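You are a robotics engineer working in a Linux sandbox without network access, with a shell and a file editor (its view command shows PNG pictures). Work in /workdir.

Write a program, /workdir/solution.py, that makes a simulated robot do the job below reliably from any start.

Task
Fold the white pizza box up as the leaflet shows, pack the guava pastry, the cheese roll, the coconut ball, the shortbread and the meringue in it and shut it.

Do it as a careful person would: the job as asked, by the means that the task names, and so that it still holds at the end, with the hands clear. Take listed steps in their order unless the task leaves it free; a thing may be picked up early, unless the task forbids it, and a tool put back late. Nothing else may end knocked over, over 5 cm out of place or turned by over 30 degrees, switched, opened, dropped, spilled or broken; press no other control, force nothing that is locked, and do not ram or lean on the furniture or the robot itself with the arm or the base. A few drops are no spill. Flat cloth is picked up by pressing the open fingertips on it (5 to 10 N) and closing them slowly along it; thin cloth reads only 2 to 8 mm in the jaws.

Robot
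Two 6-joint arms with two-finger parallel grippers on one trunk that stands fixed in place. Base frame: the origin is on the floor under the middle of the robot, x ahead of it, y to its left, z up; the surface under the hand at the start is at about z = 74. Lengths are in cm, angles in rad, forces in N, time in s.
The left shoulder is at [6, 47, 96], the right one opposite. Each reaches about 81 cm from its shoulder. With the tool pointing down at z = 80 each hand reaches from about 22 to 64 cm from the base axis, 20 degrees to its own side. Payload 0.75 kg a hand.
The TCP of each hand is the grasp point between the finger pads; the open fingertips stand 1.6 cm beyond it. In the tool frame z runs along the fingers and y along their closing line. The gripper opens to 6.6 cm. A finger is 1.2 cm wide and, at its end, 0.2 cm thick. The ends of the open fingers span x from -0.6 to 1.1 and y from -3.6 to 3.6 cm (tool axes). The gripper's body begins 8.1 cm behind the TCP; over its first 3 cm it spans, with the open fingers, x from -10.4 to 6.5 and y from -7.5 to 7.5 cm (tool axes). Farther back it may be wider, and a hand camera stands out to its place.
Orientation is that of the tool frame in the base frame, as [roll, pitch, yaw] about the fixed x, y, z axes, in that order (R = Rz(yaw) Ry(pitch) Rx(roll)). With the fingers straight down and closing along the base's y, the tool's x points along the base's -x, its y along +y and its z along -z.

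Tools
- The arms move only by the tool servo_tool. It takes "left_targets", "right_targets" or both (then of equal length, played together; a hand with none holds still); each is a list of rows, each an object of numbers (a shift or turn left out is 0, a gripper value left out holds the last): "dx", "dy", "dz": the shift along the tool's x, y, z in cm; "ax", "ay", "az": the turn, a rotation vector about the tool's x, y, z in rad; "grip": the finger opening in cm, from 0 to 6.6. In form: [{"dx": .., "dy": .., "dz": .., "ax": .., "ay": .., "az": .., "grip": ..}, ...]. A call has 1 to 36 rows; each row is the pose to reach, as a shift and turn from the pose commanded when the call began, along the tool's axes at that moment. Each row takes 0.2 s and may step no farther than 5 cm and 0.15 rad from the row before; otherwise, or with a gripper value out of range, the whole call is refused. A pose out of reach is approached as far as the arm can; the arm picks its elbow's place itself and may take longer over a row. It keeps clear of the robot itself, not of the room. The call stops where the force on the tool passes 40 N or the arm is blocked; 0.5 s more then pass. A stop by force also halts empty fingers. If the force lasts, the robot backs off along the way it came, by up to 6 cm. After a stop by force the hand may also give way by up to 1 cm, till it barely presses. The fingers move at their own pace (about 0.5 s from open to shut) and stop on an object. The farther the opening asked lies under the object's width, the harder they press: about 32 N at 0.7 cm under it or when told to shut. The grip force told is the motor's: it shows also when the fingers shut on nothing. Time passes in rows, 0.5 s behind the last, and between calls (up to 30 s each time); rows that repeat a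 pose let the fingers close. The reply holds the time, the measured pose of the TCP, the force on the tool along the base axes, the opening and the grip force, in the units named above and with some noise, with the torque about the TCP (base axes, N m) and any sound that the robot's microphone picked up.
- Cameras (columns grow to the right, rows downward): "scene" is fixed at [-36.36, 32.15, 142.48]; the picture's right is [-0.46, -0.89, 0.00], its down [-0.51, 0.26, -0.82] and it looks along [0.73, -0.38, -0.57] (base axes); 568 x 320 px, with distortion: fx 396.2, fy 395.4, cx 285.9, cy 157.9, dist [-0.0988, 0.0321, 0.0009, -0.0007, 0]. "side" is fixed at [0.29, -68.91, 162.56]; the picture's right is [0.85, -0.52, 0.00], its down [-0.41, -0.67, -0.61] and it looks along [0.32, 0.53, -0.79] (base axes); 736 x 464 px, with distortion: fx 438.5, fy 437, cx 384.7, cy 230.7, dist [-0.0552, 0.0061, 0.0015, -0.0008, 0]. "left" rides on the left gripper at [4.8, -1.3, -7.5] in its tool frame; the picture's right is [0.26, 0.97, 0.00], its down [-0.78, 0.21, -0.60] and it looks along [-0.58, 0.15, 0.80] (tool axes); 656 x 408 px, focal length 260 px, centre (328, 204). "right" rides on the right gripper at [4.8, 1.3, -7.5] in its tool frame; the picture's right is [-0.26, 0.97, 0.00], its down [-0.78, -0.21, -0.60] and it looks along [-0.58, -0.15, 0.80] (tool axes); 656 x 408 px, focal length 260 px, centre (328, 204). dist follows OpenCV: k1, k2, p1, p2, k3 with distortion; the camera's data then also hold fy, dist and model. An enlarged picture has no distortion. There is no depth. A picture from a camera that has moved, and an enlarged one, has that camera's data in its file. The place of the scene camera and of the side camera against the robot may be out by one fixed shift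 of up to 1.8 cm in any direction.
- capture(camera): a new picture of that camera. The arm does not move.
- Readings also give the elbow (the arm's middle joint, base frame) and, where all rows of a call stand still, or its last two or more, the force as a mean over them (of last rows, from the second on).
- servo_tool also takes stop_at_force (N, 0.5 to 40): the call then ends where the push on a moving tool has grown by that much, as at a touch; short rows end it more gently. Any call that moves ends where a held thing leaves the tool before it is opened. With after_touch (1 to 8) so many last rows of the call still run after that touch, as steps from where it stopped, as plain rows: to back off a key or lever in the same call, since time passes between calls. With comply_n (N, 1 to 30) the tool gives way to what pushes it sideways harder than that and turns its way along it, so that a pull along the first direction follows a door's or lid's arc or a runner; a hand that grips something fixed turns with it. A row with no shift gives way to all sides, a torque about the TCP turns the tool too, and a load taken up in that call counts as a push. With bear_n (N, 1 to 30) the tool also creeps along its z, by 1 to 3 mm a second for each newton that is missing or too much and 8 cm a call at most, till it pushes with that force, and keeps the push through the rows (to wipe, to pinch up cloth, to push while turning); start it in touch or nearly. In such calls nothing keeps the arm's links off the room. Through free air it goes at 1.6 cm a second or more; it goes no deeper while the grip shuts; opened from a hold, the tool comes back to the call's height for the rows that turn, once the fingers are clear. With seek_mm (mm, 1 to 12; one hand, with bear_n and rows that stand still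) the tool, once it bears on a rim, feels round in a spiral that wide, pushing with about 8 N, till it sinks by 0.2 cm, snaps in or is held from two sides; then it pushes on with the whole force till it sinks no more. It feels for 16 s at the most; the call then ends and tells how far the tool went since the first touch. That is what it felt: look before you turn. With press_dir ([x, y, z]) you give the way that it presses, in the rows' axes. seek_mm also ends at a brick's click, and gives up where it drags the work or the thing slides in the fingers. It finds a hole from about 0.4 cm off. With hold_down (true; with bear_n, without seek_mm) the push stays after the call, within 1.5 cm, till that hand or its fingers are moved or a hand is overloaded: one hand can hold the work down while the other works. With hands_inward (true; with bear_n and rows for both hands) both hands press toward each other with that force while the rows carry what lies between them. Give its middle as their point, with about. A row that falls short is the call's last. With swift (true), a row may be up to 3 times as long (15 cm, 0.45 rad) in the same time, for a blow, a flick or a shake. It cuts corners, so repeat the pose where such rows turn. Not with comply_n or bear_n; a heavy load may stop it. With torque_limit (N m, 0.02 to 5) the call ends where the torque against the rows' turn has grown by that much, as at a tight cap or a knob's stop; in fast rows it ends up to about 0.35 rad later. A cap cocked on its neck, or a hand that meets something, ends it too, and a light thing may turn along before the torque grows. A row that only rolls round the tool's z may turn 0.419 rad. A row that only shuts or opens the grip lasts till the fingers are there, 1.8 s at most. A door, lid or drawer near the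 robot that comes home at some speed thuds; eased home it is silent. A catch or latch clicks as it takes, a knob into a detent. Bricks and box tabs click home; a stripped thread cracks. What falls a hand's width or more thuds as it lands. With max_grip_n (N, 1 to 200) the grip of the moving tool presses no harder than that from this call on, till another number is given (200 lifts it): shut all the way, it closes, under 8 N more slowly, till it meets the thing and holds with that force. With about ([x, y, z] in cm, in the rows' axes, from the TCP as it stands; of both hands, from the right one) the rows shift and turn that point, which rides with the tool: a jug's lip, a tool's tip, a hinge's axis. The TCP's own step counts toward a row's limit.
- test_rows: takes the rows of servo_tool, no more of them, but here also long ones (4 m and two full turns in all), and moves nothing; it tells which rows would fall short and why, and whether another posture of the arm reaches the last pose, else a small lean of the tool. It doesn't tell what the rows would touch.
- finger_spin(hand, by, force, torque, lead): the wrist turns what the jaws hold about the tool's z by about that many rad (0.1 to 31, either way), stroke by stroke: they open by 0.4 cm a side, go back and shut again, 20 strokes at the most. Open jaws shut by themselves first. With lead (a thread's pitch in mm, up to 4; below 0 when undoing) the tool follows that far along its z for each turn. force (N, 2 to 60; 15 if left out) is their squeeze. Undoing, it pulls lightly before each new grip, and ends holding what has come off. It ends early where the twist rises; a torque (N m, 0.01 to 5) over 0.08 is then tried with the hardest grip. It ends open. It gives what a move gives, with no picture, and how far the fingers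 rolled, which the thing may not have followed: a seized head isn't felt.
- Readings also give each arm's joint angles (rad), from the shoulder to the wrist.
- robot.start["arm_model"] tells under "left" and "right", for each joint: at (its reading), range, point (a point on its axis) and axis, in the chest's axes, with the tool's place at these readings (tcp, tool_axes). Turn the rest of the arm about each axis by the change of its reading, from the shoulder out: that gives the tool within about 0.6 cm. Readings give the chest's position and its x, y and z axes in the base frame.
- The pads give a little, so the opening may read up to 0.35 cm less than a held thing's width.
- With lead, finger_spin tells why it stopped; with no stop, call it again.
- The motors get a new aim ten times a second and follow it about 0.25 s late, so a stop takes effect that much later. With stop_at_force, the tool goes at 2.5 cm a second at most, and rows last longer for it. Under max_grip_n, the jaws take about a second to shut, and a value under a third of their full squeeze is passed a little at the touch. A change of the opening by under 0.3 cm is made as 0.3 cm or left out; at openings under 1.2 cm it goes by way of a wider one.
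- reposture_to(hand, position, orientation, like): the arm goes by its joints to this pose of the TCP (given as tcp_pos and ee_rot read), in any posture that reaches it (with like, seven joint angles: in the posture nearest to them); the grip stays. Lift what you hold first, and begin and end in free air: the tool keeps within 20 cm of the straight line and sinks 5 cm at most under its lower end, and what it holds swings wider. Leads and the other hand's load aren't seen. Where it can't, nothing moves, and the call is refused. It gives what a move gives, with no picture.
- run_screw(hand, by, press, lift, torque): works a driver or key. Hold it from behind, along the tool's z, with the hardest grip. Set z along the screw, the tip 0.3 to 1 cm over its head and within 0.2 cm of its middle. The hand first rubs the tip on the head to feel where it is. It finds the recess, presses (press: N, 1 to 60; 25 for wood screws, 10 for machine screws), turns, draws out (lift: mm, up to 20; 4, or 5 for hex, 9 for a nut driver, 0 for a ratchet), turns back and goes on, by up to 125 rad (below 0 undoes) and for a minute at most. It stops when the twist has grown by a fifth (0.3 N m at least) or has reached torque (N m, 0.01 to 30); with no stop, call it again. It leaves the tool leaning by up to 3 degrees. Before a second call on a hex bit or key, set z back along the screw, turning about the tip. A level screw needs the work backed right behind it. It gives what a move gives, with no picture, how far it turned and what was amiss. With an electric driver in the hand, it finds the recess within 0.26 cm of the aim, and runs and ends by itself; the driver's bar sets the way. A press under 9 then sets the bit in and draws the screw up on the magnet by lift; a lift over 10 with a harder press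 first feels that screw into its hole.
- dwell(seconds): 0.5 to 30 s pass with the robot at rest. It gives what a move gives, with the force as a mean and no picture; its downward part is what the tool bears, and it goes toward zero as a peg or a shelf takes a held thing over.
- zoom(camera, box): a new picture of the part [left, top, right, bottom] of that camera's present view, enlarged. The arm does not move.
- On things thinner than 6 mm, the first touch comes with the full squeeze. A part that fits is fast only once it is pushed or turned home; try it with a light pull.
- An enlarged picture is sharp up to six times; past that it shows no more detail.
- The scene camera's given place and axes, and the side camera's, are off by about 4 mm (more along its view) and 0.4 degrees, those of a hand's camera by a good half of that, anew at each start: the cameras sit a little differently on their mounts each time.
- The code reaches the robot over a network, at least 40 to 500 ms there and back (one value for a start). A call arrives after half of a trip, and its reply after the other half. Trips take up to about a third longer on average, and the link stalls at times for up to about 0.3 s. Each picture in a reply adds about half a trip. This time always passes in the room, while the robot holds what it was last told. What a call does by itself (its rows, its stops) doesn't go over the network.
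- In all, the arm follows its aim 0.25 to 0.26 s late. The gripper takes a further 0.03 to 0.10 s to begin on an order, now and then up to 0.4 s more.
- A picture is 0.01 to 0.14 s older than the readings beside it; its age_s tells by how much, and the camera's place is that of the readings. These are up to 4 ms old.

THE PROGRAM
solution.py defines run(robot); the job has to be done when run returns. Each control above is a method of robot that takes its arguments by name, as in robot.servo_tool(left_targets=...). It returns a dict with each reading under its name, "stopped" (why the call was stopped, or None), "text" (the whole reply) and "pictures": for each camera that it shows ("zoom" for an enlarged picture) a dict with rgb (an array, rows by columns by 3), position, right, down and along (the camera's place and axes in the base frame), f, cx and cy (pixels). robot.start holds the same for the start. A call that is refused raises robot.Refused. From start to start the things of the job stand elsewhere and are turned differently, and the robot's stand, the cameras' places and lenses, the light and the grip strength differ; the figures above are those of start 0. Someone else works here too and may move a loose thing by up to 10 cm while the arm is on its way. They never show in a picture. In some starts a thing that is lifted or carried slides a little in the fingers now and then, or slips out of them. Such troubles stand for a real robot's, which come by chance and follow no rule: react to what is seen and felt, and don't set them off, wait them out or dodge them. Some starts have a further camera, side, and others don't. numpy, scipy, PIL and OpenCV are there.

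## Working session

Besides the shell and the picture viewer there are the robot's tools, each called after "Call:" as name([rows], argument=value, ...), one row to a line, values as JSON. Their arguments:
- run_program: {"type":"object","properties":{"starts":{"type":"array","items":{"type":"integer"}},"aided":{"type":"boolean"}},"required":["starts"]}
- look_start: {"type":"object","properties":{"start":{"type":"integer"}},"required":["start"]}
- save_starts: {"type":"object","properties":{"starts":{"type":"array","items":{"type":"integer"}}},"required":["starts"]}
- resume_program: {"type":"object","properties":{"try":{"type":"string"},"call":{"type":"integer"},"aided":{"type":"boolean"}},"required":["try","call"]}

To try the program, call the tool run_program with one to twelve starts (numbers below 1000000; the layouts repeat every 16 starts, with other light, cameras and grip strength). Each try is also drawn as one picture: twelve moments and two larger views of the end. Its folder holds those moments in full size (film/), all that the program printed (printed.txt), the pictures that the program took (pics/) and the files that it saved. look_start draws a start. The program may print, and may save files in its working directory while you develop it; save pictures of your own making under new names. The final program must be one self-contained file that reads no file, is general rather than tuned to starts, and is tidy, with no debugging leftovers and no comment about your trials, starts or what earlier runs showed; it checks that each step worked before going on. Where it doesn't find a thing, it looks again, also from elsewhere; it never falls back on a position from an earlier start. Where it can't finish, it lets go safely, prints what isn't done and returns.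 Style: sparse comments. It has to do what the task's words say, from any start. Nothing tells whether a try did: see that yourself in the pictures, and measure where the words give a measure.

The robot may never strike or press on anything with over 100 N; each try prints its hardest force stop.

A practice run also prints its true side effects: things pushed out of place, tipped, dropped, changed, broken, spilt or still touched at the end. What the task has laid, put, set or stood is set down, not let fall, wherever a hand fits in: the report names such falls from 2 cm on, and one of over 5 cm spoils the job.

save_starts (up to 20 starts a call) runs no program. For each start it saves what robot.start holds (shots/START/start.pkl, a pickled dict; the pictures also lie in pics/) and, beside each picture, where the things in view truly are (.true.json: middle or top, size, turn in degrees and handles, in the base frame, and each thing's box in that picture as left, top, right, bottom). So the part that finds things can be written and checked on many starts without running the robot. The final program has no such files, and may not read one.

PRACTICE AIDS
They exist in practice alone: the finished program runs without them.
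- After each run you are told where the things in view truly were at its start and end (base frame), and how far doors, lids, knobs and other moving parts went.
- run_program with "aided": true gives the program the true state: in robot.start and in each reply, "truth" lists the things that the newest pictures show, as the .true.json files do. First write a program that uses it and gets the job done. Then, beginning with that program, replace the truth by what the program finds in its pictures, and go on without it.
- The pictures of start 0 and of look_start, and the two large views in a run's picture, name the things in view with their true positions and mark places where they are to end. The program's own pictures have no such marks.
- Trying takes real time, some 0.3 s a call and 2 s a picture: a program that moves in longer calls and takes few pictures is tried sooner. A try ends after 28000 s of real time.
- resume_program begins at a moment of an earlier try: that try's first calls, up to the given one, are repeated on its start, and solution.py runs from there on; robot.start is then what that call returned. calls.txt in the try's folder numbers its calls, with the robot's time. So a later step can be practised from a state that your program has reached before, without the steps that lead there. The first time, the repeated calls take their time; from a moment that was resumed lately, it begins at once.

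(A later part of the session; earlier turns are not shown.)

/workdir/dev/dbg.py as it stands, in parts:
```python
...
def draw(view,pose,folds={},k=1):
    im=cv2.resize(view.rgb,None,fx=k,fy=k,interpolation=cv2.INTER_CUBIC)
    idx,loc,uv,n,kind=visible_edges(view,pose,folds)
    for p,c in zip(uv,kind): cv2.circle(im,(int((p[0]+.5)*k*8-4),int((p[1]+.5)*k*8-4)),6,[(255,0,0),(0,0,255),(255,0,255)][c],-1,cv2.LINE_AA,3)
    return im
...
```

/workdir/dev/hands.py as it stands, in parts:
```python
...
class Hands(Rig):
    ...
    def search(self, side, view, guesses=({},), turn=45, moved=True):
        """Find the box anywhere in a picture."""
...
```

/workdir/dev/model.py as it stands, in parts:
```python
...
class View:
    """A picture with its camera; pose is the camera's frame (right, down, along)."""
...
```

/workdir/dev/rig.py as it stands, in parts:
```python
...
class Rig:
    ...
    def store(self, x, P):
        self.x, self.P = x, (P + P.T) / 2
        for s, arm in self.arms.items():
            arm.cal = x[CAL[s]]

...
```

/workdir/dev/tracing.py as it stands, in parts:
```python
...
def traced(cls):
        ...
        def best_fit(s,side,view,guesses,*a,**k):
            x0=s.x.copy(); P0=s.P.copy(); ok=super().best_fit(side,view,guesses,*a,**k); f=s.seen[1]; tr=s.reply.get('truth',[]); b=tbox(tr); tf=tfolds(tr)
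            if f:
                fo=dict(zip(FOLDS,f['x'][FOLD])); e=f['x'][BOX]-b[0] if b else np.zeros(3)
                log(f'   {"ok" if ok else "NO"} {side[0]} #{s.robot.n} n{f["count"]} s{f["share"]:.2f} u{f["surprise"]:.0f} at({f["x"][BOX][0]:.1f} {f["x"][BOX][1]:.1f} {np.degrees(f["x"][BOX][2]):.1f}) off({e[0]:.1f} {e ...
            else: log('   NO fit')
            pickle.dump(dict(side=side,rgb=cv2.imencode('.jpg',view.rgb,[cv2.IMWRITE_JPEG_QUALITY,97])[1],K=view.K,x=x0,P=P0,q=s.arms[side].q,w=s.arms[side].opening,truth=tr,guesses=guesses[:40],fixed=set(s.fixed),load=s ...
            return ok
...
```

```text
truly, at the start (base frame, cm): white pizza box middle [36.8, -26.3, 74.1], turned 155.0 degrees; guava pastry middle [48.9, 27.0, 75.4], turned -139.0 degrees; white pizza box inside top [36.7, -26.5, 74.3], turned 155.0 degrees; cheese roll middle [42.7, 21.3, 75.5], turned -139.0 degrees; coconut ball middle [54.1, 20.0, 75.8], turned -144.0 degrees; shortbread middle [49.2, 12.6, 75.3], turned -144.0 degrees; meringue middle [59.3, 13.1, 75.9], turned -142.0 degrees; white pizza box right front ear middle [29.6, -9.6, 74.1], turned to 0.0 degrees (shut 90.0, open 0.0); white pizza box front wall middle [41.8, -15.4, 74.1], turned to -0.0 degrees (shut 90.0, open 0.0); white pizza box wall top middle [43.0, -12.9, 74.1], turned to -0.0 degrees (shut 90.0, open 0.0); white pizza box inner wall middle [44.1, -10.4, 74.1], turned to -0.0 degrees (shut 90.0, open 0.0); white pizza box right side middle [24.5, -20.7, 74.1], turned to 0.0 degrees (shut 90.0, open 0.0); white pizza box left front ear middle [54.2, -20.8, 74.1], turned to -0.0 degrees (shut 90.0, open 0.0); white pizza box right back ear middle [19.5, -31.6, 74.1], turned to 0.0 degrees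 (shut 90.0, open 0.0); white pizza box left side middle [49.2, -32.0, 74.1], turned to 0.0 degrees (shut 90.0, open 0.0); white pizza box back wall middle [31.8, -37.3, 74.1], turned to -0.0 degrees (shut 90.0, open 0.0)
truly, at the end (base frame, cm): white pizza box middle [32.7, -24.7, 74.2], turned 169.0 degrees; guava pastry middle [48.9, 27.0, 75.4], turned -139.0 degrees; white pizza box inside top [32.7, -24.9, 74.3], turned 169.0 degrees; cheese roll middle [42.7, 21.3, 75.5], turned -139.0 degrees; coconut ball middle [54.1, 20.0, 75.8], turned -144.0 degrees; shortbread middle [49.2, 12.6, 75.3], turned -144.0 degrees; meringue middle [59.3, 13.1, 75.9], turned -142.0 degrees; white pizza box left side middle [43.7, -27.0, 76.6], turned to 88.4 degrees (shut 90.0, open 0.0); white pizza box left back ear middle [39.2, -36.8, 76.6], turned to 63.6 degrees (shut 90.0, open 0.0); white pizza box left front ear middle [43.3, -15.9, 76.6], turned to 60.9 degrees (shut 90.0, open 0.0); white pizza box back wall middle [30.3, -36.6, 74.2], turned to -0.2 degrees (shut 90.0, open 0.0); white pizza box front wall middle [35.1, -12.9, 74.2], turned to 0.5 degrees (shut 90.0, open 0.0); white pizza box left lid wing middle [40.3, -50.7, 74.2], turned to 0.1 degrees (shut 90.0, open 0.0); white pizza box wall top middle [35.6, -10.3, 74.4], turned to 32.1 degrees (shut 90.0, open 0.0); white pizza box right back ear middle [20.6, -33.1, 77.4], turned to 61.1 degrees (shut 90.0, open 0.0); white pizza box inner wall middle [36.1, -8.0, 75.8], turned to -1.3 degrees (shut 90.0, open 0.0)
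truly, parts that move: white pizza box right front ear turns from 90 (shut) to 0 (open) degrees: 0 at the start, -12.1 to 129.2 on the way, 30.5 at the end; white pizza box front wall turns from 90 (shut) to 0 (open) degrees: -0 at the start, -1.1 to 51.4 on the way, 0.5 at the end; white pizza box wall top turns from 90 (shut) to 0 (open) degrees: -0 at the start, -0 to 150.3 on the way, 32.1 at the end; white pizza box inner wall turns from 90 (shut) to 0 (open) degrees: -0 at the start, -1.5 to 14.7 on the way, -1.3 at the end; white pizza box right side turns from 90 (shut) to 0 (open) degrees: 0 at the start, 0 to 139.9 on the way, 61.5 at the end; white pizza box left front ear turns from 90 (shut) to 0 (open) degrees: -0 at the start, -15.9 to 120.4 on the way, 60.9 at the end; white pizza box right back ear turns from 90 (shut) to 0 (open) degrees: 0 at the start, -12.3 to 122.4 on the way, 61.1 at the end; white pizza box left side turns from 90 (shut) to 0 (open) degrees: 0 at the start, 0 to 141.1 on the way, 88.4 at the end
rolling the front wall in: the front wall does not click in
rolling the front wall in: the front wall does not click in

start 45: the program ran to its end; ended at 225 s after 80 calls; force stops 0; side effects: none; picture: runs/051_start45/film.png
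truly, at the start (base frame, cm): white pizza box middle [28.2, -24.5, 74.1], turned -172.0 degrees; guava pastry middle [46.9, 13.3, 75.4], turned 109.0 degrees; white pizza box inside top [28.3, -24.7, 74.3], turned -172.0 degrees; cheese roll middle [43.9, 21.2, 75.5], turned 109.0 degrees; coconut ball middle [38.5, 11.0, 75.8], turned 104.0 degrees; shortbread middle [33.4, 18.4, 75.3], turned 104.0 degrees; meringue middle [30.1, 8.8, 75.9], turned 106.0 degrees; white pizza box front wall middle [26.5, -12.6, 74.1], turned to -0.0 degrees (shut 90.0, open 0.0); white pizza box wall top middle [26.1, -9.9, 74.1], turned to -0.0 degrees (shut 90.0, open 0.0); white pizza box left front ear middle [39.9, -10.4, 74.1], turned to -0.0 degrees (shut 90.0, open 0.0); white pizza box inner wall middle [25.7, -7.2, 74.1], turned to 0.0 degrees (shut 90.0, open 0.0); white pizza box left side middle [41.7, -22.5, 74.1], turned to 0.0 degrees (shut 90.0, open 0.0); baking sheet middle [37.4, 15.1, 74.4], turned 105.0 degrees; white pizza box right side middle [14.8, -26.5, 74.1], turned to 0.0 degrees (shut 90.0, open 0.0); white pizza box back wall middle [30.0, -36.5, 74.1], turned to -0.0 degrees (shut 90.0, open 0.0); white pizza box left back ear middle [43.4, -34.4, 74.1], turned to 0.0 degrees (shut 90.0, open 0.0)
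truly, at the end (base frame, cm): white pizza box middle [35.1, -34.1, 74.1], turned 178.0 degrees; guava pastry middle [46.9, 13.3, 75.4], turned 109.0 degrees; white pizza box inside top [35.1, -34.3, 74.3], turned 178.0 degrees; cheese roll middle [43.9, 21.2, 75.5], turned 109.0 degrees; coconut ball middle [38.5, 11.0, 75.8], turned 104.0 degrees; shortbread middle [33.4, 18.4, 75.3], turned 104.0 degrees; meringue middle [30.1, 8.8, 75.9], turned 106.0 degrees; white pizza box back wall middle [34.8, -46.2, 74.2], turned to 0.0 degrees (shut 90.0, open 0.0); baking sheet middle [37.4, 15.1, 74.4], turned 105.0 degrees; white pizza box right back ear middle [21.2, -45.7, 74.2], turned to 0.3 degrees (shut 90.0, open 0.0); white pizza box lid middle [34.4, -57.7, 74.2], turned to -0.0 degrees (shut 90.0, open 0.0); white pizza box right lid wing middle [21.8, -57.7, 74.2], turned to 0.1 degrees (shut 90.0, open 0.0); white pizza box left back ear middle [46.6, -46.5, 76.5], turned to -5.5 degrees (shut 90.0, open 0.0); white pizza box right side middle [21.6, -33.7, 74.2], turned to 0.2 degrees (shut 90.0, open 0.0); white pizza box left side middle [46.7, -34.5, 76.5], turned to 79.8 degrees (shut 90.0, open 0.0); white pizza box left lid wing middle [47.0, -58.4, 74.2], turned to 0.1 degrees (shut 90.0, open 0.0)
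truly, parts that move: white pizza box front wall turns from 90 (shut) to 0 (open) degrees: -0 at the start, -0 to 0.5 on the way, 0.1 at the end; white pizza box wall top turns from 90 (shut) to 0 (open) degrees: -0 at the start, -0 to -0 on the way, -0 at the end; white pizza box left front ear turns from 90 (shut) to 0 (open) degrees: -0 at the start, -19 to -0 on the way, -5.5 at the end; white pizza box inner wall turns from 90 (shut) to 0 (open) degrees: 0 at the start, 0 to 0 on the way, -0 at the end; white pizza box left side turns from 90 (shut) to 0 (open) degrees: 0 at the start, 0 to 143.1 on the way, 79.8 at the end; white pizza box right side turns from 90 (shut) to 0 (open) degrees: 0 at the start, 0 to 0.2 on the way, 0.2 at the end; white pizza box back wall turns from 90 (shut) to 0 (open) degrees: -0 at the start, -0 to 0.1 on the way, 0 at the end; white pizza box left back ear turns from 90 (shut) to 0 (open) degrees: 0 at the start, -18.9 to 0.1 on the way, -5.5 at the end
folding the sides up: there is no room to fold the side-
folding the sides up: there is no room to fold the side-
folding the sides up: there is no room to fold the side-

start 46: the program ran to its end; ended at 1309 s after 561 calls; force stops 6, the hardest at 49 N; side effects: baking sheet was pushed out of place; picture: runs/051_start46/film.png
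truly, at the start (base frame, cm): white pizza box middle [37.0, -30.0, 74.1], turned -169.0 degrees; guava pastry middle [57.9, -4.5, 75.4], turned 72.0 degrees; white pizza box inside top [37.1, -30.2, 74.3], turned -169.0 degrees; cheese roll middle [60.2, 3.6, 75.5], turned 72.0 degrees; coconut ball middle [49.8, -1.2, 75.8], turned 67.0 degrees; shortbread middle [50.1, 7.7, 75.3], turned 67.0 degrees; meringue middle [41.7, 2.0, 75.9], turned 69.0 degrees; baking sheet middle [51.4, 2.7, 74.4], turned 68.0 degrees; white pizza box inner wall middle [33.7, -12.9, 74.1], turned to 0.0 degrees (shut 90.0, open 0.0); white pizza box wall top middle [34.2, -15.5, 74.1], turned to -0.0 degrees (shut 90.0, open 0.0); white pizza box front wall middle [34.7, -18.2, 74.1], turned to -0.0 degrees (shut 90.0, open 0.0); white pizza box back wall middle [39.4, -41.9, 74.1], turned to -0.0 degrees (shut 90.0, open 0.0); white pizza box left front ear middle [48.0, -15.4, 74.1], turned to -0.0 degrees (shut 90.0, open 0.0); white pizza box left side middle [50.4, -27.4, 74.1], turned to 0.0 degrees (shut 90.0, open 0.0); white pizza box left back ear middle [52.6, -39.2, 74.1], turned to 0.0 degrees (shut 90.0, open 0.0); white pizza box right side middle [23.7, -32.7, 74.1], turned to 0.0 degrees (shut 90.0, open 0.0)
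truly, at the end (base frame, cm): white pizza box middle [33.7, -6.0, 74.1], turned 175.0 degrees; guava pastry middle [33.4, -11.0, 75.3], turned -4.0 degrees; white pizza box inside top [33.7, -6.1, 74.3], turned 175.0 degrees; cheese roll middle [39.1, -4.5, 75.4], turned -2.0 degrees; coconut ball middle [27.3, -10.6, 75.7], turned 173.0 degrees; shortbread middle [29.0, -2.4, 75.2], turned 59.0 degrees; meringue middle [34.5, -3.2, 75.8], turned 26.0 degrees; white pizza box lid flap middle [31.9, -25.3, 95.0], turned to 83.4 degrees (shut 90.0, open 0.0); white pizza box lid middle [32.1, -23.0, 85.7], turned to 20.4 degrees (shut 90.0, open 0.0); white pizza box wall top middle [34.5, 3.4, 79.0], turned to 81.0 degrees (shut 90.0, open 0.0); white pizza box right lid wing middle [21.3, -20.5, 86.8], turned to 81.3 degrees (shut 90.0, open 0.0); white pizza box left lid wing middle [43.2, -22.5, 86.8], turned to 83.0 degrees (shut 90.0, open 0.0); white pizza box right front ear middle [26.3, 4.1, 76.6], turned to 89.9 degrees (shut 90.0, open 0.0); white pizza box front wall middle [34.6, 3.7, 76.6], turned to 89.5 degrees (shut 90.0, open 0.0); white pizza box inner wall middle [34.5, 3.0, 76.7], turned to 98.1 degrees (shut 90.0, open 0.0); white pizza box left front ear middle [42.8, 2.6, 76.6], turned to 89.6 degrees (shut 90.0, open 0.0)
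truly, parts that move: white pizza box inner wall turns from 90 (shut) to 0 (open) degrees: 0 at the start, -0.4 to 121.2 on the way, 98.1 at the end; white pizza box wall top turns from 90 (shut) to 0 (open) degrees: -0 at the start, -0 to 151.3 on the way, 81 at the end; white pizza box front wall turns from 90 (shut) to 0 (open) degrees: -0 at the start, -0.2 to 92.5 on the way, 89.5 at the end; white pizza box back wall turns from 90 (shut) to 0 (open) degrees: -0 at the start, -2 to 90.5 on the way, 43.7 at the end; white pizza box left front ear turns from 90 (shut) to 0 (open) degrees: -0 at the start, -19 to 120.1 on the way, 89.6 at the end; white pizza box left side turns from 90 (shut) to 0 (open) degrees: 0 at the start, 0 to 143.1 on the way, 88.8 at the end; white pizza box left back ear turns from 90 (shut) to 0 (open) degrees: 0 at the start, -18.9 to 151 on the way, 85.1 at the end; white pizza box right side turns from 90 (shut) to 0 (open) degrees: 0 at the start, 0 to 144.5 on the way, 88.6 at the end
shutting the lid: the box is not to be seen
shutting the lid: the box is not to be seen
shutting the lid: the box is not to be seen

start 47: the program ran to its end; ended at 191 s after 71 calls; force stops 0; side effects: none; picture: runs/051_start47/film.png
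truly, at the start (base frame, cm): white pizza box middle [44.9, -23.0, 74.1], turned 173.0 degrees; guava pastry middle [44.2, 19.0, 75.4], turned -54.0 degrees; white pizza box inside top [44.9, -23.2, 74.3], turned 173.0 degrees; cheese roll middle [49.3, 12.3, 75.5], turned -54.0 degrees; coconut ball middle [51.6, 23.6, 75.8], turned -59.0 degrees; shortbread middle [58.6, 18.0, 75.3], turned -60.0 degrees; meringue middle [59.0, 28.1, 75.9], turned -57.0 degrees; white pizza box right front ear middle [33.0, -9.1, 74.1], turned to -0.0 degrees (shut 90.0, open 0.0); white pizza box front wall middle [46.4, -11.1, 74.1], turned to -0.0 degrees (shut 90.0, open 0.0); white pizza box right side middle [31.4, -21.3, 74.1], turned to 0.0 degrees (shut 90.0, open 0.0); white pizza box wall top middle [46.8, -8.3, 74.1], turned to -0.0 degrees (shut 90.0, open 0.0); white pizza box inner wall middle [47.1, -5.7, 74.1], turned to 0.0 degrees (shut 90.0, open 0.0); baking sheet middle [53.8, 20.0, 74.4], turned -59.0 degrees; white pizza box right back ear middle [29.9, -33.2, 74.1], turned to 0.0 degrees (shut 90.0, open 0.0); white pizza box back wall middle [43.3, -35.0, 74.1], turned to -0.0 degrees (shut 90.0, open 0.0); white pizza box left front ear middle [59.9, -12.6, 74.1], turned to -0.0 degrees (shut 90.0, open 0.0)
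truly, at the end (base frame, cm): white pizza box middle [44.9, -22.5, 74.1], turned 173.0 degrees; guava pastry middle [44.2, 19.0, 75.4], turned -54.0 degrees; white pizza box inside top [44.9, -22.7, 74.3], turned 173.0 degrees; cheese roll middle [49.3, 12.3, 75.5], turned -54.0 degrees; coconut ball middle [51.6, 23.6, 75.8], turned -59.0 degrees; shortbread middle [58.6, 18.0, 75.3], turned -60.0 degrees; meringue middle [59.0, 28.1, 75.9], turned -57.0 degrees; white pizza box right lid wing middle [29.5, -44.8, 74.2], turned to 0.1 degrees (shut 90.0, open 0.0); white pizza box right back ear middle [31.7, -33.0, 76.5], turned to -2.7 degrees (shut 90.0, open 0.0); white pizza box lid middle [42.1, -46.0, 74.2], turned to -0.0 degrees (shut 90.0, open 0.0); white pizza box lid flap middle [40.7, -57.0, 74.1], turned to 0.0 degrees (shut 90.0, open 0.0); white pizza box back wall middle [43.5, -34.5, 74.2], turned to 0.0 degrees (shut 90.0, open 0.0); baking sheet middle [53.8, 20.0, 74.4], turned -59.0 degrees; white pizza box left lid wing middle [54.5, -47.8, 74.2], turned to 0.1 degrees (shut 90.0, open 0.0); white pizza box right side middle [33.3, -21.1, 76.5], turned to 76.8 degrees (shut 90.0, open 0.0); white pizza box left back ear middle [55.3, -35.9, 76.4], turned to -6.1 degrees (shut 90.0, open 0.0)
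truly, parts that move: white pizza box right front ear turns from 90 (shut) to 0 (open) degrees: -0 at the start, -8.8 to 0.2 on the way, -2.6 at the end; white pizza box front wall turns from 90 (shut) to 0 (open) degrees: -0 at the start, -0 to 0.4 on the way, 0.1 at the end; white pizza box right side turns from 90 (shut) to 0 (open) degrees: 0 at the start, 0 to 137.9 on the way, 76.8 at the end; white pizza box wall top turns from 90 (shut) to 0 (open) degrees: -0 at the start, -0 to -0 on the way, -0 at the end; white pizza box inner wall turns from 90 (shut) to 0 (open) degrees: 0 at the start, 0 to 0 on the way, -0 at the end; white pizza box right back ear turns from 90 (shut) to 0 (open) degrees: 0 at the start, -9 to 0.1 on the way, -2.7 at the end; white pizza box back wall turns from 90 (shut) to 0 (open) degrees: -0 at the start, -0 to 0.1 on the way, 0 at the end; white pizza box left front ear turns from 90 (shut) to 0 (open) degrees: -0 at the start, -14.6 to -0 on the way, -6 at the end
folding the ears in: right hand: [ 57.6 -13.8  75.6]
folding the ears in: right hand: [ 57.6 -13.7  75.6]
folding the ears in: right hand: [ 57.6 -13.7  75.6]
```

```bash
cd /workdir; for s in 32 34 35 36 37 38 39 41 44 45 46 47; do echo "== $s: $(grep -E '^(DONE|TROUBLE)' runs/051_start$s/log.txt | sed -E 's/^(DONE|TROUBLE) ([a-z]+ the [a-z]+).*#([0-9]+) t([0-9]+) .*/\1 \2 #\3 t\4;/' | sed 's/DONE //; s/ the / /' | tr '\n' ' ')"; done
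```

```text
== 32: finding box #12 t24; folding sides #63 t165; folding ears #89 t224; raising front #117 t304; TROUBLE rolling front #398 t950; TROUBLE rolling front #653 t1556; rolling front #795 t1872; 
== 34: finding box #12 t22; folding sides #65 t168; folding ears #102 t251; raising front #165 t433; TROUBLE rolling front #460 t1091; TROUBLE rolling front #740 t1720; 
== 35: finding box #12 t25; folding sides #59 t158; folding ears #87 t233; raising front #122 t336; rolling front #311 t799; creasing wings #537 t1490; raising lid #555 t1542; packing pastries #730 t1850; TROUBLE shutting lid #756 t1928; 
== 36: finding box #12 t25; folding sides #69 t186; folding ears #89 t238; raising front #134 t373; rolling front #228 t626; creasing wings #385 t1118; raising lid #403 t1173; packing pastries #570 t1471; TROUBLE shutting lid #601 t1575; TROUBLE shutting lid #613 t1604; TROUBLE shutting lid #625 t1633; 
== 37: finding box #12 t28; folding sides #60 t180; folding ears #88 t260; raising front #127 t391; TROUBLE rolling front #199 t624; TROUBLE rolling front #418 t1192; TROUBLE rolling front #649 t1767; 
== 38: finding box #13 t27; folding sides #67 t181; folding ears #91 t242; raising front #124 t337; TROUBLE rolling front #422 t1018; TROUBLE rolling front #704 t1682; 
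== 39: finding box #13 t29; folding sides #60 t176; folding ears #82 t242; raising front #121 t366; TROUBLE rolling front #455 t1270; 
== 41: finding box #13 t28; folding sides #65 t178; folding ears #97 t252; raising front #131 t362; rolling front #384 t1016; creasing wings #499 t1386; raising lid #517 t1440; packing pastries #600 t1596; TROUBLE shutting lid #626 t1684; TROUBLE shutting lid #638 t1715; TROUBLE shutting lid #650 t1744; 
== 44: finding box #13 t29; folding sides #64 t178; folding ears #91 t258; raising front #130 t376; TROUBLE rolling front #425 t1107; TROUBLE rolling front #688 t1745; 
== 45: finding box #12 t24; TROUBLE folding sides #49 t142; TROUBLE folding sides #73 t211; TROUBLE folding sides #78 t221; 
== 46: finding box #13 t26; folding sides #62 t170; folding ears #82 t216; raising front #115 t305; rolling front #282 t680; creasing wings #367 t916; raising lid #385 t968; packing pastries #509 t1184; TROUBLE shutting lid #535 t1256; TROUBLE shutting lid #547 t1281; TROUBLE shutting lid #559 t1304; 
== 47: finding box #12 t24; folding sides #52 t146; TROUBLE folding ears #54 t153; TROUBLE folding ears #61 t170; TROUBLE folding ears #68 t184; 
```

```bash
cd /workdir; cat > lg.py <<'EOF'
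import sys,re
run,a,b=sys.argv[1],int(sys.argv[2]),int(sys.argv[3]); keep=sys.argv[4].split(',') if len(sys.argv)>4 else None; skip=sys.argv[5].split(',') if len(sys.argv)>5 else []
n=0
for l in open(f'/workdir/runs/{run}/log.txt'):
    m=re.search(r'#(\d+)',l); n=int(m.group(1)) if m else n
    if not a<=n<=b or any(l.strip().startswith(k) for k in skip): continue
    l=l.rstrip()
    if keep: l=re.sub(r' ([a-z]+)([+-]?)=[-0-9!]+',lambda m:m.group(0) if m.group(1) in keep else '',l)
    l=re.sub(r' t\d+ ',' ',l); l=re.sub(r'\) \([^)]*\) e',') e',l) if re.search(r'w-?0\.0',l) else l
    l=l.replace('-0.0','0').replace(' 0.0 0.0)',')').replace(' 0.1 0.0)',')').replace('0.0','0'); l=re.sub(r' +',' ',l)
    print(l[:230])
EOF
grep -n "DONE raising the front" runs/051_start38/log.txt | cut -c1-60; python3 lg.py 051_start38 125 215 front,top,inner,fear,side close,dither
```

```text
93:DONE raising the front wall #124 t337 r (0.1 10.1 10.3) (
 ok r #126 n214 s0.76 u1 at(42.4 -31.0 2.5) off(0.4 -0.1 0.5) front=42!18 top=62!76 inner=5!1 fear-=68
carried box #129 r (-14.3 -3.0 8.2) (-7.8 -3.0 8.2) e(0.1 0 0.4) F(-1 0 -5) w6.55/0 box(42.5 -30.7 2.0) side-=81 fear-=67 front=16 top=76
 ok r #130 n220 s0.77 u0 at(42.8 -30.9 2.5) off(0.3 -0.2 0.5) front=42!16 top=63!76 inner=5!1 side-=80
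 ok r #132 n151 s0.77 u0 at(42.8 -30.7 2.4) off(0.3 0 0.4) front=42!16 top=63!76 inner=5!1
carried box #135 r (7.9 -3.2 7.2) (14.5 -3.1 7.1) e(0.1 -0.1 -0.6) F(-0 -2 -4) w6.59/0 box(35.3 -21.6 -3.0) side+=79 fear+=61 front=17 top=76
 ok r #136 n154 s0.78 u1 at(35.7 -21.8 -2.6) off(0.4 -0.2 0.4) front=42!17 top=64!76 inner=5!1 side+=80
 NO r #138 n277 s0.34 u1 at(35.7 -22.0 -2.5) off(0.4 -0.4 0.5) front=42!17 top=64!76 inner=5!1
 NO r #138 n277 s0.33 u1 at(35.7 -22.0 -2.5) off(0.4 -0.4 0.5) front=42!17 top=64!76 inner=5!1
 NO r #138 n275 s0.33 u1 at(35.7 -22.1 -2.6) off(0.4 -0.5 0.4) front=42!17 top=64!76 inner=5!1
 ok r #140 n378 s0.99 u0 at(35.5 -21.6 -2.6) off(0.2 0 0.4) front=45!17 top=43 inner=5!1 side+=78
 ok r #142 n330 s0.90 u4 at(35.5 -21.7 -2.6) off(0.2 -0.1 0.4) front=43!17 top=42!76 inner=5!1
 NO l #145 n358 s0.70 u5 at(35.3 -21.4 -2.0) off(0 0.2 1.0) front=42!17 top=46!76 inner=5!1
learn #145 l (0.3 19.1 19.0) (-6.3 19.1 18.5) e(0 0.1 -0.2) F(-6 10 -2) w6.59/0 box(35.3 -21.6 -3.0) top=76 fear-=67 front=17 fear+=61 side-=81 side+=79
 ok l #147 n241 s0.83 u5 at(35.5 -21.6 -2.5) off(0.2 0 0.5) front=41!17 top=44!76 inner=5!1
learn #147 l (-2.6 15.8 15.3) (-5.1 9.8 16.7) e(0.3 0.2 0) F(-6 12 -1) w6.59/0 box(35.3 -21.6 -3.0) fear-=67 top=76 front=17 fear+=61 side-=81 side+=79
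 ok l #149 n251 s0.75 u3 at(35.8 -21.9 -3.1) off(0.5 -0.3 -0.1) front=41!17 top=44!76 inner=5!1
learn #149 l (-6.2 9.3 11.6) (-0.9 6.7 14.5) e(0.3 0 -1.0) F(5 -12 -2) w6.59/0 box(35.3 -21.6 -3.0) fear-=67 top=76 front=17 side-=81 fear+=61 side+=79
 ok l #151 n338 s0.82 u6 at(35.6 -21.8 -2.8) off(0.3 -0.2 0.2) front=41!17 top=19!76 inner=5!1 fear-=70!67
learn #151 l (-1.8 13.1 13.2) (-8.3 12.8 12.0) e(-0.2 0 0.5) F(-0 0 3) w6.59/0 box(35.3 -21.6 -3.0) fear-=67 top=76 front=17 fear+=61 side-=81 side+=79
 ok l #153 n295 s0.75 u5 at(35.6 -21.8 -2.8) off(0.3 -0.2 0.2) front=41!17 top=13!76 inner=5!1 fear-=70!67
learn #153 l (-3.3 9.4 13.6) (-6.3 14.5 10.8) e(0.2 -0.1 0.2) F(1 -1 3) w6.59/0 box(35.3 -21.6 -3.0) fear-=67 top=76 front=17 side-=81 fear+=61 side+=79
 ok l #155 n300 s0.91 u6 at(35.7 -21.9 -3.1) off(0.4 -0.3 -0.1) front=41!17 top=13!76 inner=5!1 fear-=70!67
learn #155 l (-1.6 9.3 13.1) (-7.9 8.8 11.2) e(0.1 0 0.1) F(2 -2 3) w6.59/0 box(35.3 -21.6 -3.0) fear-=67 top=76 front=17 side-=81 fear+=61 side+=79
 ok r #158 n155 s0.80 u1 at(35.8 -21.9 -3.1) off(0.5 -0.3 -0.1) front=41!17 top=13!76 inner=5!1 fear-=70!67
 ok r #160 n158 s0.84 u0 at(35.8 -21.9 -3.2) off(0.5 -0.3 -0.2) front=41!17 top=13!76 inner=5!1 fear-=70!67
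raised #162 r (3.7 13.4 4.9) (3.7 9.1 0.3) e(-0.3 -0.1 -0.2) F(1 3 24) w6.32/0 box(35.3 -21.6 -3.0) front=25 fear+=62 top=91 fear-=67 side+=77 side-=79
poke 85 #164 l (-5.4 6.0 5.2) e(0.1 0.5 -1.0) F(-4 11 1) w00/20 box(35.3 -21.6 -3.0) front=25 fear+=62 top=92 fear-=67 side-=79 side+=77
poke 120 #171 l (-5.2 6.4 2.3) e(0.3 0.8 -1.4) F(-5 13 3) w00/20 box(35.3 -21.6 -3.0) front=25 fear-=67 fear+=62 top=92 side-=79 side+=77
regrasp #172 r (3.7 10.5 0.2) (3.7 3.9 0.2) e(-0.3 -0.2 0) F(3 2 21) w6.59/0 box(33.8 -24.9 -9.0) fear-=56 front=16 top=76 fear+=62 side-=80 side+=77
poke 140 #173 l (-5.5 6.2 2.0) e(0 0.2 -0.6) F(-5 10 6) w00/20 box(33.8 -24.8 -9.0) fear-=50 front=15 top=76 fear+=62 side-=80 side+=77
closing #174 r (4.0 9.6 0.7) (4.0 6.4 0.7) e(0 -0.1 0.1) F(-5 -6 4) w3.16/0 box(32.3 -25.2 -16.0) top=73 fear-=50 front=16 fear+=61 side-=79 side+=77
squeeze #176 r (4.0 9.6 1.0) (4.0 7.3 0.8) e(0 0.1 0.2) F(6 6 2) w2.38/5 box(32.8 -25.5 -13.0) top=84 front=12 fear+=61 fear-=52 side-=79 side+=77
squeeze #177 r (4.0 9.4 0.7) (4.0 7.9 0.5) e(0 -0.1 -0.1) F(4 4 1) w1.48/3 box(33.0 -26.1 -10) top=90 front=5 fear+=61 fear-=52 side+=77 side-=79
squeeze #178 r (4.1 9.6 0.6) (4.1 9.0 0.6) e(0.1 0.1 0.1) F(-4 -5 3) w0.59/0 box(34.9 -26.7 -3.0) top=78 front=6 fear+=61 fear-=52 side+=77 side-=79
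squeezed 200 #179 r (4.0 9.4 0.4) (4.0 9.2 0.4) e(0 -0.1 -0.2) F(6 6 -0) w0.23/26 box(34.9 -26.7 -3.0) top=90 front=3 fear+=61 fear-=52 side+=77 side-=79
eased #180 r (4.2 10 0.9) (4.2 8.7 0.9) e(0.2 0 0.2) F(-2 -3 2) w1.33/0 box(34.8 -26.9 -3.0) top=76 front=8 fear+=61 fear-=52 side+=77 side-=79
squeezed 7 #181 r (4.1 9.5 0.6) (4.1 9.3 0.6) e(0.1 0.1 0) F(4 5 0) w0.27/8 box(34.8 -26.6 -3.0) top=88 front=5 fear+=61 fear-=52 side+=77 side-=79
eased #182 r (4.2 10 0.9) (4.2 8.7 0.8) e(0.2 0 0.1) F(-3 -2 2) w1.29/1 box(34.8 -26.9 -3.0) top=76 front=7 fear+=61 fear-=52 side+=77 side-=79
top 20 #183 l (-6.6 9.0 2.7) e(-1.1 0 -2.5) F(3 -0 7) w00/20 box(32.6 -26.2 -9.0 0.2 1.0) fear-=54 top=75 fear+=61 side-=84 side+=77
squeezed 200 #184 r (3.6 9.9 0.8) (3.6 9.5 0.7) e(-0.4 0.4 0.1) F(4 8 2) w0.39/26 box(32.2 -25.6 -10) fear-=65 inner=8 top=81 fear+=61 side-=82 side+=77
eased #185 r (3.6 10.2 0.8) (3.6 9.0 0.8) e(-0.4 0.3 0.1) F(-6 -5 1) w1.21/3 box(31.4 -25.9 -12.0) fear-=59 top=78 fear+=62 side-=88 side+=77
squeezed 7 #186 r (3.6 10.3 0.8) (3.6 9.0 0.7) e(-0.4 0.3 0.1) F(4 6 3) w1.21/10 box(31.4 -25.9 -12.0) fear-=59 inner=3 top=76 fear+=62 side-=88 side+=77
eased #187 r (3.6 10.4 0.8) (3.6 9.0 0.8) e(-0.4 0.4 0.1) F(-7 -5 1) w1.40/6 box(31.3 -25.9 -12.0 0.1 1.0) fear-=57 top=75 fear+=62 side-=90 side+=77
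squeezed 5 #188 r (3.6 10.4 0.8) (3.6 8.9 0.7) e(-0.4 0.4 0.2) F(1 5 1) w1.48/6 box(31.3 -25.9 -12.0 0.1 1.0) fear-=57 top=74 fear+=62 side-=90 side+=77
eased #189 r (3.6 10.2 0.8) (3.6 8.8 0.8) e(-0.4 0.2 0.1) F(-6 -5 0) w1.40/4 box(31.1 -25.9 -12.0) fear-=57 top=74 fear+=62 side-=90 side+=77
squeezed 12 #190 r (3.6 10.3 0.8) (3.6 9.0 0.7) e(-0.4 0.3 0.2) F(3 5 3) w1.29/13 box(31.2 -25.9 -12.0) fear-=58 inner=4 top=74 fear+=62 side-=90 side+=77
eased #191 r (4.0 10.3 1.0) (3.9 8.8 1.0) e(0 0.2 0.3) F(-4 -4 2) w1.56/10 box(31.1 -26.0 -12.0) fear-=55 fear+=62 top=72 side-=92 side+=77
top 25 #193 l (-7.6 9.3 2.2) e(0) F(2 -3 5) w00/20 box(31.2 -25.3 -12.0 0.3 2.0) fear-=67 fear+=62 top=77 side-=82 side+=77 left hand out of reach, approached as far as the arm can: row 10 (row 10: the arm would meet the robot's b
squeezed 200 #194 r (3.4 10.5 0.9) (3.4 10.1 0.9) e(-0.6 1.0 0.2) F(5 11 -0) w0.39/26 box(30.8 -24.6 -12.0) fear-=76 fear+=62 inner=4 top=86 side-=84 side+=77
eased #195 r (3.6 10.7 1.2) (3.6 9.4 1.2) e(-0.4 0.7 0.5) F(-5 -3 1) w1.29/1 box(30.6 -24.5 -13.0) fear-=74 fear+=64 top=81 front=4 side-=90 side+=77
squeezed 7 #196 r (3.5 10.5 1.0) (3.5 10 0.9) e(-0.5 0.9 0.3) F(3 8 0) w0.51/9 box(30.5 -24.2 -14.0) fear-=78 fear+=62 inner=3 top=86 side-=92 side+=77
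eased #197 r (3.7 10.5 1.3) (3.7 9.4 1.2) e(-0.3 0.7 0.5) F(-5 -3 1) w1.13/1 box(30.6 -24.4 -14.0 0.3 1.0) fear-=76 fear+=64 top=83 front=4 side-=91 side+=77
squeezed 5 #198 r (3.6 10.6 1.1) (3.6 10 1.0) e(-0.4 1.0 0.4) F(6 10 -0) w0.55/6 box(30.5 -24.2 -14.0) fear-=79 fear+=62 inner=2 top=85 front=4 side-=91 side+=77
eased #199 r (3.8 10.4 1.3) (3.8 9.1 1.2) e(-0.2 0.5 0.5) F(-5 -4 1) w1.29/1 box(30.7 -24.4 -15.0 0.2 1.0) fear-=76 fear+=66 top=82 front=4 side-=91 side+=77
squeezed 12 #200 r (3.8 10.4 1.0) (3.8 9.9 1.0) e(-0.2 0.8 0.4) F(5 10 0) w0.51/14 box(30.6 -24.2 -15.0) fear-=79 fear+=62 inner=2 top=85 front=4 side-=91 side+=77
eased #201 r (3.9 10.4 1.2) (3.9 9.2 1.2) e(-0.1 0.5 0.5) F(-5 -5 1) w1.13/0 box(30.8 -24.4 -16.0 0.2 1.0) fear-=76 fear+=65 top=81 front=6 side-=91 side+=77
top 28 #203 l (-6.6 9.5 3.1) e(0) F(4 -2 13) w00/21 box(30.8 -24.5 -17.0 0.2 1.0) fear-=67 fear+=62 top=84 side-=92 side+=77 left hand out of reach, approached as far as the arm can: row 6 (row 6: the arm would meet the robot's bo
squeezed 200 #204 r (4.0 10.1 1.2) (4.0 9.7 1.1) e(0 0.6 0.5) F(4 6 1) w0.43/26 box(31.1 -24.5 -15.0 0.2 1.0) fear-=66 fear+=62 inner=4 top=89 side-=92 side+=77
eased #205 r (4.1 10.4 1.3) (4.1 9.1 1.2) e(0.1 0.5 0.5) F(-2 -2 2) w1.33/0 box(31.1 -24.5 -15.0 0.2 1.0) fear-=66 fear+=66 top=86 side-=92 side+=77
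squeezed 7 #206 r (3.9 10.1 1.0) (3.9 9.6 1.0) e(-0.1 0.5 0.4) F(5 5 -1) w0.51/8 box(31.0 -24.6 -15.0 0.2 1.0) fear-=66 inner=3 fear+=62 top=90 side-=92 side+=77
eased #207 r (4.1 10.2 1.3) (4.1 9.0 1.3) e(0.1 0.3 0.6) F(-5 -6 1) w1.13/0 box(30.9 -24.6 -16.0 0.2 1.0) fear-=66 fear+=65 top=87 side-=92 side+=77
squeezed 5 #208 r (4.1 10 1.3) (4.1 9.5 1.2) e(0.1 0.4 0.6) F(6 5 2) w0.55/6 box(30.9 -24.6 -16.0 0.2 1.0) fear-=66 fear+=62 inner=3 top=89 side-=92 side+=77
eased #209 r (4.0 10.1 1.3) (4.0 8.9 1.3) e(0 0.2 0.6) F(-4 -5 2) w1.13/0 box(30.9 -24.6 -16.0 0.2 1.0) fear-=66 fear+=65 top=88 side-=92 side+=77
squeezed 12 #210 r (4.0 9.9 1.3) (4.0 9.4 1.3) e(0 0.3 0.7) F(-1 1 0) w0.51/13 box(30.8 -24.6 -16.0 0.2 1.0) fear-=66 fear+=62 inner=3 top=89 side-=92 side+=77
eased #211 r (4.1 10.2 1.3) (4.1 8.8 1.2) e(0.1 0.2 0.6) F(-5 -5 2) w1.33/0 box(30.8 -24.6 -16.0 0.2 1.0) fear-=66 fear+=65 top=86 side-=92 side+=77
free #214 r (4.0 12.3 9.9) (3.9 5.7 9.9) e(0 0 -0.4) F(1 0 -4) w6.59/0 box(31.3 -25.0 -17.0) fear-=62 fear+=62 top=76 front=8 side-=84 side+=77
```

```bash
cd /workdir; python3 lg.py 051_start38 92 124 front,top,inner close; ls runs/051_start38 | head -20; ls runs/051_start38/pics | wc -l; ls runs/051_start38/pics | head -60 | tr '\n' ' '; cat exp/relook.py; du -sh runs/051_start38
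```

```text
 ok r #93 n135 s1.00 u1 at(42.3 -28.4 -0.1) off(0.4 -0.1 -0.1)
tilt #95 r (-0.2 17.3 4.2) (-0.1 13.3 0.4) e(-0.1 0 0) F(3 9 28) w5.62/7 box(42.1 -28.5 0) inner=15 top=42
up #96 r (-0.1 19.6 6.8) (-0.1 13.1 6.8) e(-0.1 -0.3 -0.5) F(-0 -0 -4) w6.55/0 box(42.0 -29.7 0) top=15
 ok r #98 n128 s0.98 u3 at(42.4 -29.8 0.5) off(0.4 -0.1 0.5) top=13 inner=3!-0
tilt #100 r (1.2 16.7 4.1) (1.3 12.8 0.4) e(-0.3 -0.1 0.1) F(3 7 23) w5.34/4 box(42.2 -30 1.0) inner=12 top=61
up #101 r (1.5 19.6 7.5) (1.5 13.0 7.5) e(0 0.1 0.2) F(-1 -0 -4) w6.59/0 box(42.1 -30.2 1.0) top=28
 ok r #103 n129 s0.99 u5 at(42.5 -30.3 1.3) off(0.4 -0.1 0.3) top=26 inner=3!0
tilt #105 r (-1.9 14.8 2.5) (-1.8 12.5 0.4) e(-0.4 -0.5 -0.5) F(7 7 19) w3.12/0 box(42.1 -30.3 1.0) inner=9 top=100
up #106 r (-1.7 19.2 7.3) (-1.7 12.6 7.3) e(-0.2 0 0) F(-1 -1 -4) w6.59/0 box(42.0 -30.5 1.0) top=51
 ok r #108 n193 s0.92 u1 at(42.4 -30.6 1.4) off(0.4 -0.1 0.4) top=49
sweep 3.1 133 #109 r (-0.1 12.7 1.9) (-0.1 11.2 0.3) e(-0.1 -0.1 -0.2) F(6 6 19) w2.18/0 box(42.0 -30.5 1.0) inner=9 top=130
up #110 r (-0.1 18.0 7.2) (-0.1 11.4 7.2) e(-0.1 0.1 -0.1) F(0 0 -4) w6.59/0 box(42.0 -30.7 2.0) top=66
 ok r #112 n183 s0.92 u0 at(42.4 -30.8 1.6) off(0.4 -0.1 -0.4) top=63!66 inner=5!2
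flatten 4.5 #113 r (0.1 11.2 1.7) (0.1 10 0.4) e(0.1 0 -0.1) F(5 5 18) w1.79/0 box(42.0 -30.7 2.0) inner=9 top=149
up #114 r (-0.2 16.5 7.3) (-0.2 10.1 7.3) e(-0.2) F(-1 -1 -4) w6.44/0 box(41.9 -30.7 2.0) top=76
 ok r #116 n167 s0.85 u0 at(42.3 -30.8 1.8) off(0.4 -0.1 -0.2) top=72!76 inner=5!2
 ok r #118 n150 s1.00 u0 at(42.3 -30.7 1.7) off(0.4 0 -0.3) top=72!76 inner=5!2
tilt #121 r (-0.2 12.5 3.9) (-0.1 9.4 0.4) e(-0.2 0.2 0.2) F(-0 6 24) w4.60/10 box(42.0 -30.9 2.0) front=49 top=93
up #122 r (0.2 16.1 9.9) (0.2 9.5 9.9) e(0.2 0 -0.3) F(0 0 -4) w6.59/0 box(42.0 -30.9 2.0) top=76 front=18
 ok r #124 n215 s0.82 u3 at(42.3 -31.0 2.3) off(0.3 -0.1 0.3) front=42!18 top=63!76 inner=5!1
DONE raising the front wall #124 r (0.1 10.1 10.3) (0.1 3.5 10.3) e(0.1 0 0.1) F(8 4 -2) w6.59/0 box(42.0 -30.9 2.0) front=18 top=76
calls.txt
ck_100.pkl
ck_101.pkl
ck_104.pkl
ck_105.pkl
ck_106.pkl
ck_109.pkl
ck_11.pkl
ck_110.pkl
ck_113.pkl
ck_114.pkl
ck_120.pkl
ck_121.pkl
ck_122.pkl
ck_124.pkl
ck_129.pkl
ck_13.pkl
ck_135.pkl
ck_145.pkl
ck_147.pkl
238
000_left.json 000_left.png 000_right.json 000_right.png 000_scene.json 000_scene.png 000_side.json 000_side.png 003_right.json 003_right.png 006_right.json 006_right.png 008_right.json 008_right.png 011_right.json 011_right.png 014_right.json 014_right.png 016_right.json 016_right.png 019_right.json 019_right.png 026_right.json 026_right.png 034_right.json 034_right.png 041_right.json 041_right.png 048_right.json 048_right.png 050_right.json 050_right.png 055_right.json 055_right.png 058_right.json 058_right.png 064_right.json 064_right.png 071_right.json 071_right.png 077_right.json 077_right.png 082_right.json 082_right.png 088_right.json 088_right.png 091_right.json 091_right.png 093_right.json 093_right.png 096_right.json 096_right.png 099_right.json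 099_right.png 102_right.json 102_right.png 105_right.json 105_right.png 108_right.json 108_right.png import sys; sys.path[:0]=['/workdir/dev']
import dbg,util,time,pickle
from tracing import *
from roll import *
dbg.LOG=sys.stdout
class R:
    def __init__(s,st): s.start=st; s.n=0
def load(run,n,cls=Roller):
    L=pickle.load(open(f'/workdir/runs/{run}/look_{n}.pkl','rb')); import glob
    cks=sorted(glob.glob(f'/workdir/runs/{run}/ck_*.pkl'))
    g=cls.__new__(cls); g.__dict__.update(pickle.load(open(cks[0],'rb'))[1]); g.robot=R(None); g.robot.n=n; g.store(L['x'],L['P']); a=g.arms[L['side']]; a.q=L['q']; a.opening=L['w']; g.reply={'truth':L['truth']}
    K=L['K']; v=View(dict(rgb=cv2.imdecode(L['rgb'],1),f=K[0,0],cx=K[0,2]+.5,cy=K[1,2]+.5,right=[1,0,0],down=[0,1,0],along=[0,0,1],position=[0,0,0]))
    return g,v,L
if __name__=='__main__':
    import os; os.chdir('/tmp')
    for n in sys.argv[2:]:
        g,v,L=load(sys.argv[1],int(n),traced(Roller)); t=time.time()
        g.best_fit(L['side'],v,L['guesses']); print(round(time.time()-t,1),g.seen[1]['missing'])
    cv2.imwrite('/workdir/v.png',draw(v,g.seen[1]['pose'],g.seen[1]['folds'],2)[...,::-1])
337M	runs/051_start38
```

```bash
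cd /workdir; df -h . | tail -1; cat > exp/relook.py <<'EOF'
import sys; sys.path[:0]=['/workdir/dev']
import dbg,util,time,pickle,glob,re
from tracing import *
from job import *
dbg.LOG=sys.stdout
class R:
    def __init__(s,st): s.start=st; s.n=0
CK={}
def load(run,n,cls=Job):
    L=pickle.load(open(f'/workdir/runs/{run}/look_{n}.pkl','rb'))
    g=cls.__new__(cls); g.__dict__.update(pickle.load(open(sorted(glob.glob(f'/workdir/runs/{run}/ck_*.pkl'))[0],'rb'))[1]); g.robot=R(None); g.robot.n=n; g.store(L['x'],L['P']); a=g.arms[L['side']]; a.q=L['q']; a.opening=L['w']; g.reply={'truth':L['truth']}
    g.fixed=set(L['fixed']); g.load=L['load']
    K=L['K']; v=View(dict(rgb=cv2.imdecode(L['rgb'],1),f=K[0,0],cx=K[0,2]+.5,cy=K[1,2]+.5,right=[1,0,0],down=[0,1,0],along=[0,0,1],position=[0,0,0]))
    return g,v,L
def tile(ims,c=2,k=1.1):
    ims=[cv2.resize(i,(int(656*k),int(408*k)),interpolation=cv2.INTER_AREA) for i in ims]
    while len(ims)%c: ims.append(ims[0]*0)
    cv2.imwrite('/workdir/v.png',np.vstack([np.hstack(ims[i:i+c]) for i in range(0,len(ims),c)])[...,::-1])
if __name__=='__main__':
    import os; os.chdir('/tmp'); ims=[]
    for a in sys.argv[1:]:
        run,n=a.split('@'); g,v,L=load(run if '_' in run else '051_start'+run,int(n),traced(Job)); t=time.time()
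        g.best_fit(L['side'],v,L['guesses']); print(round(time.time()-t,1),g.seen[1]['missing'])
        ims+=[v.rgb,draw(v,g.seen[1]['pose'],g.seen[1]['folds'],2)]
    tile(ims)
EOF
python3 exp/relook.py 38@124 38@142
```

```text
/dev/vda        252G  5.3G   76G   7% /
   ok r #124 n167 s0.99 u0 at(42.4 -31.0 2.5) off(0.4 -0.1 0.5) front=27!18 top=63!76 inner=5!1 fear+=62 bear+=65 fear-=64!67
1.2 []
   ok r #142 n326 s0.89 u4 at(35.5 -21.7 -2.6) off(0.2 -0.1 0.4) front=43!17 top=42!76 inner=5!1
1.2 ['inner']
```

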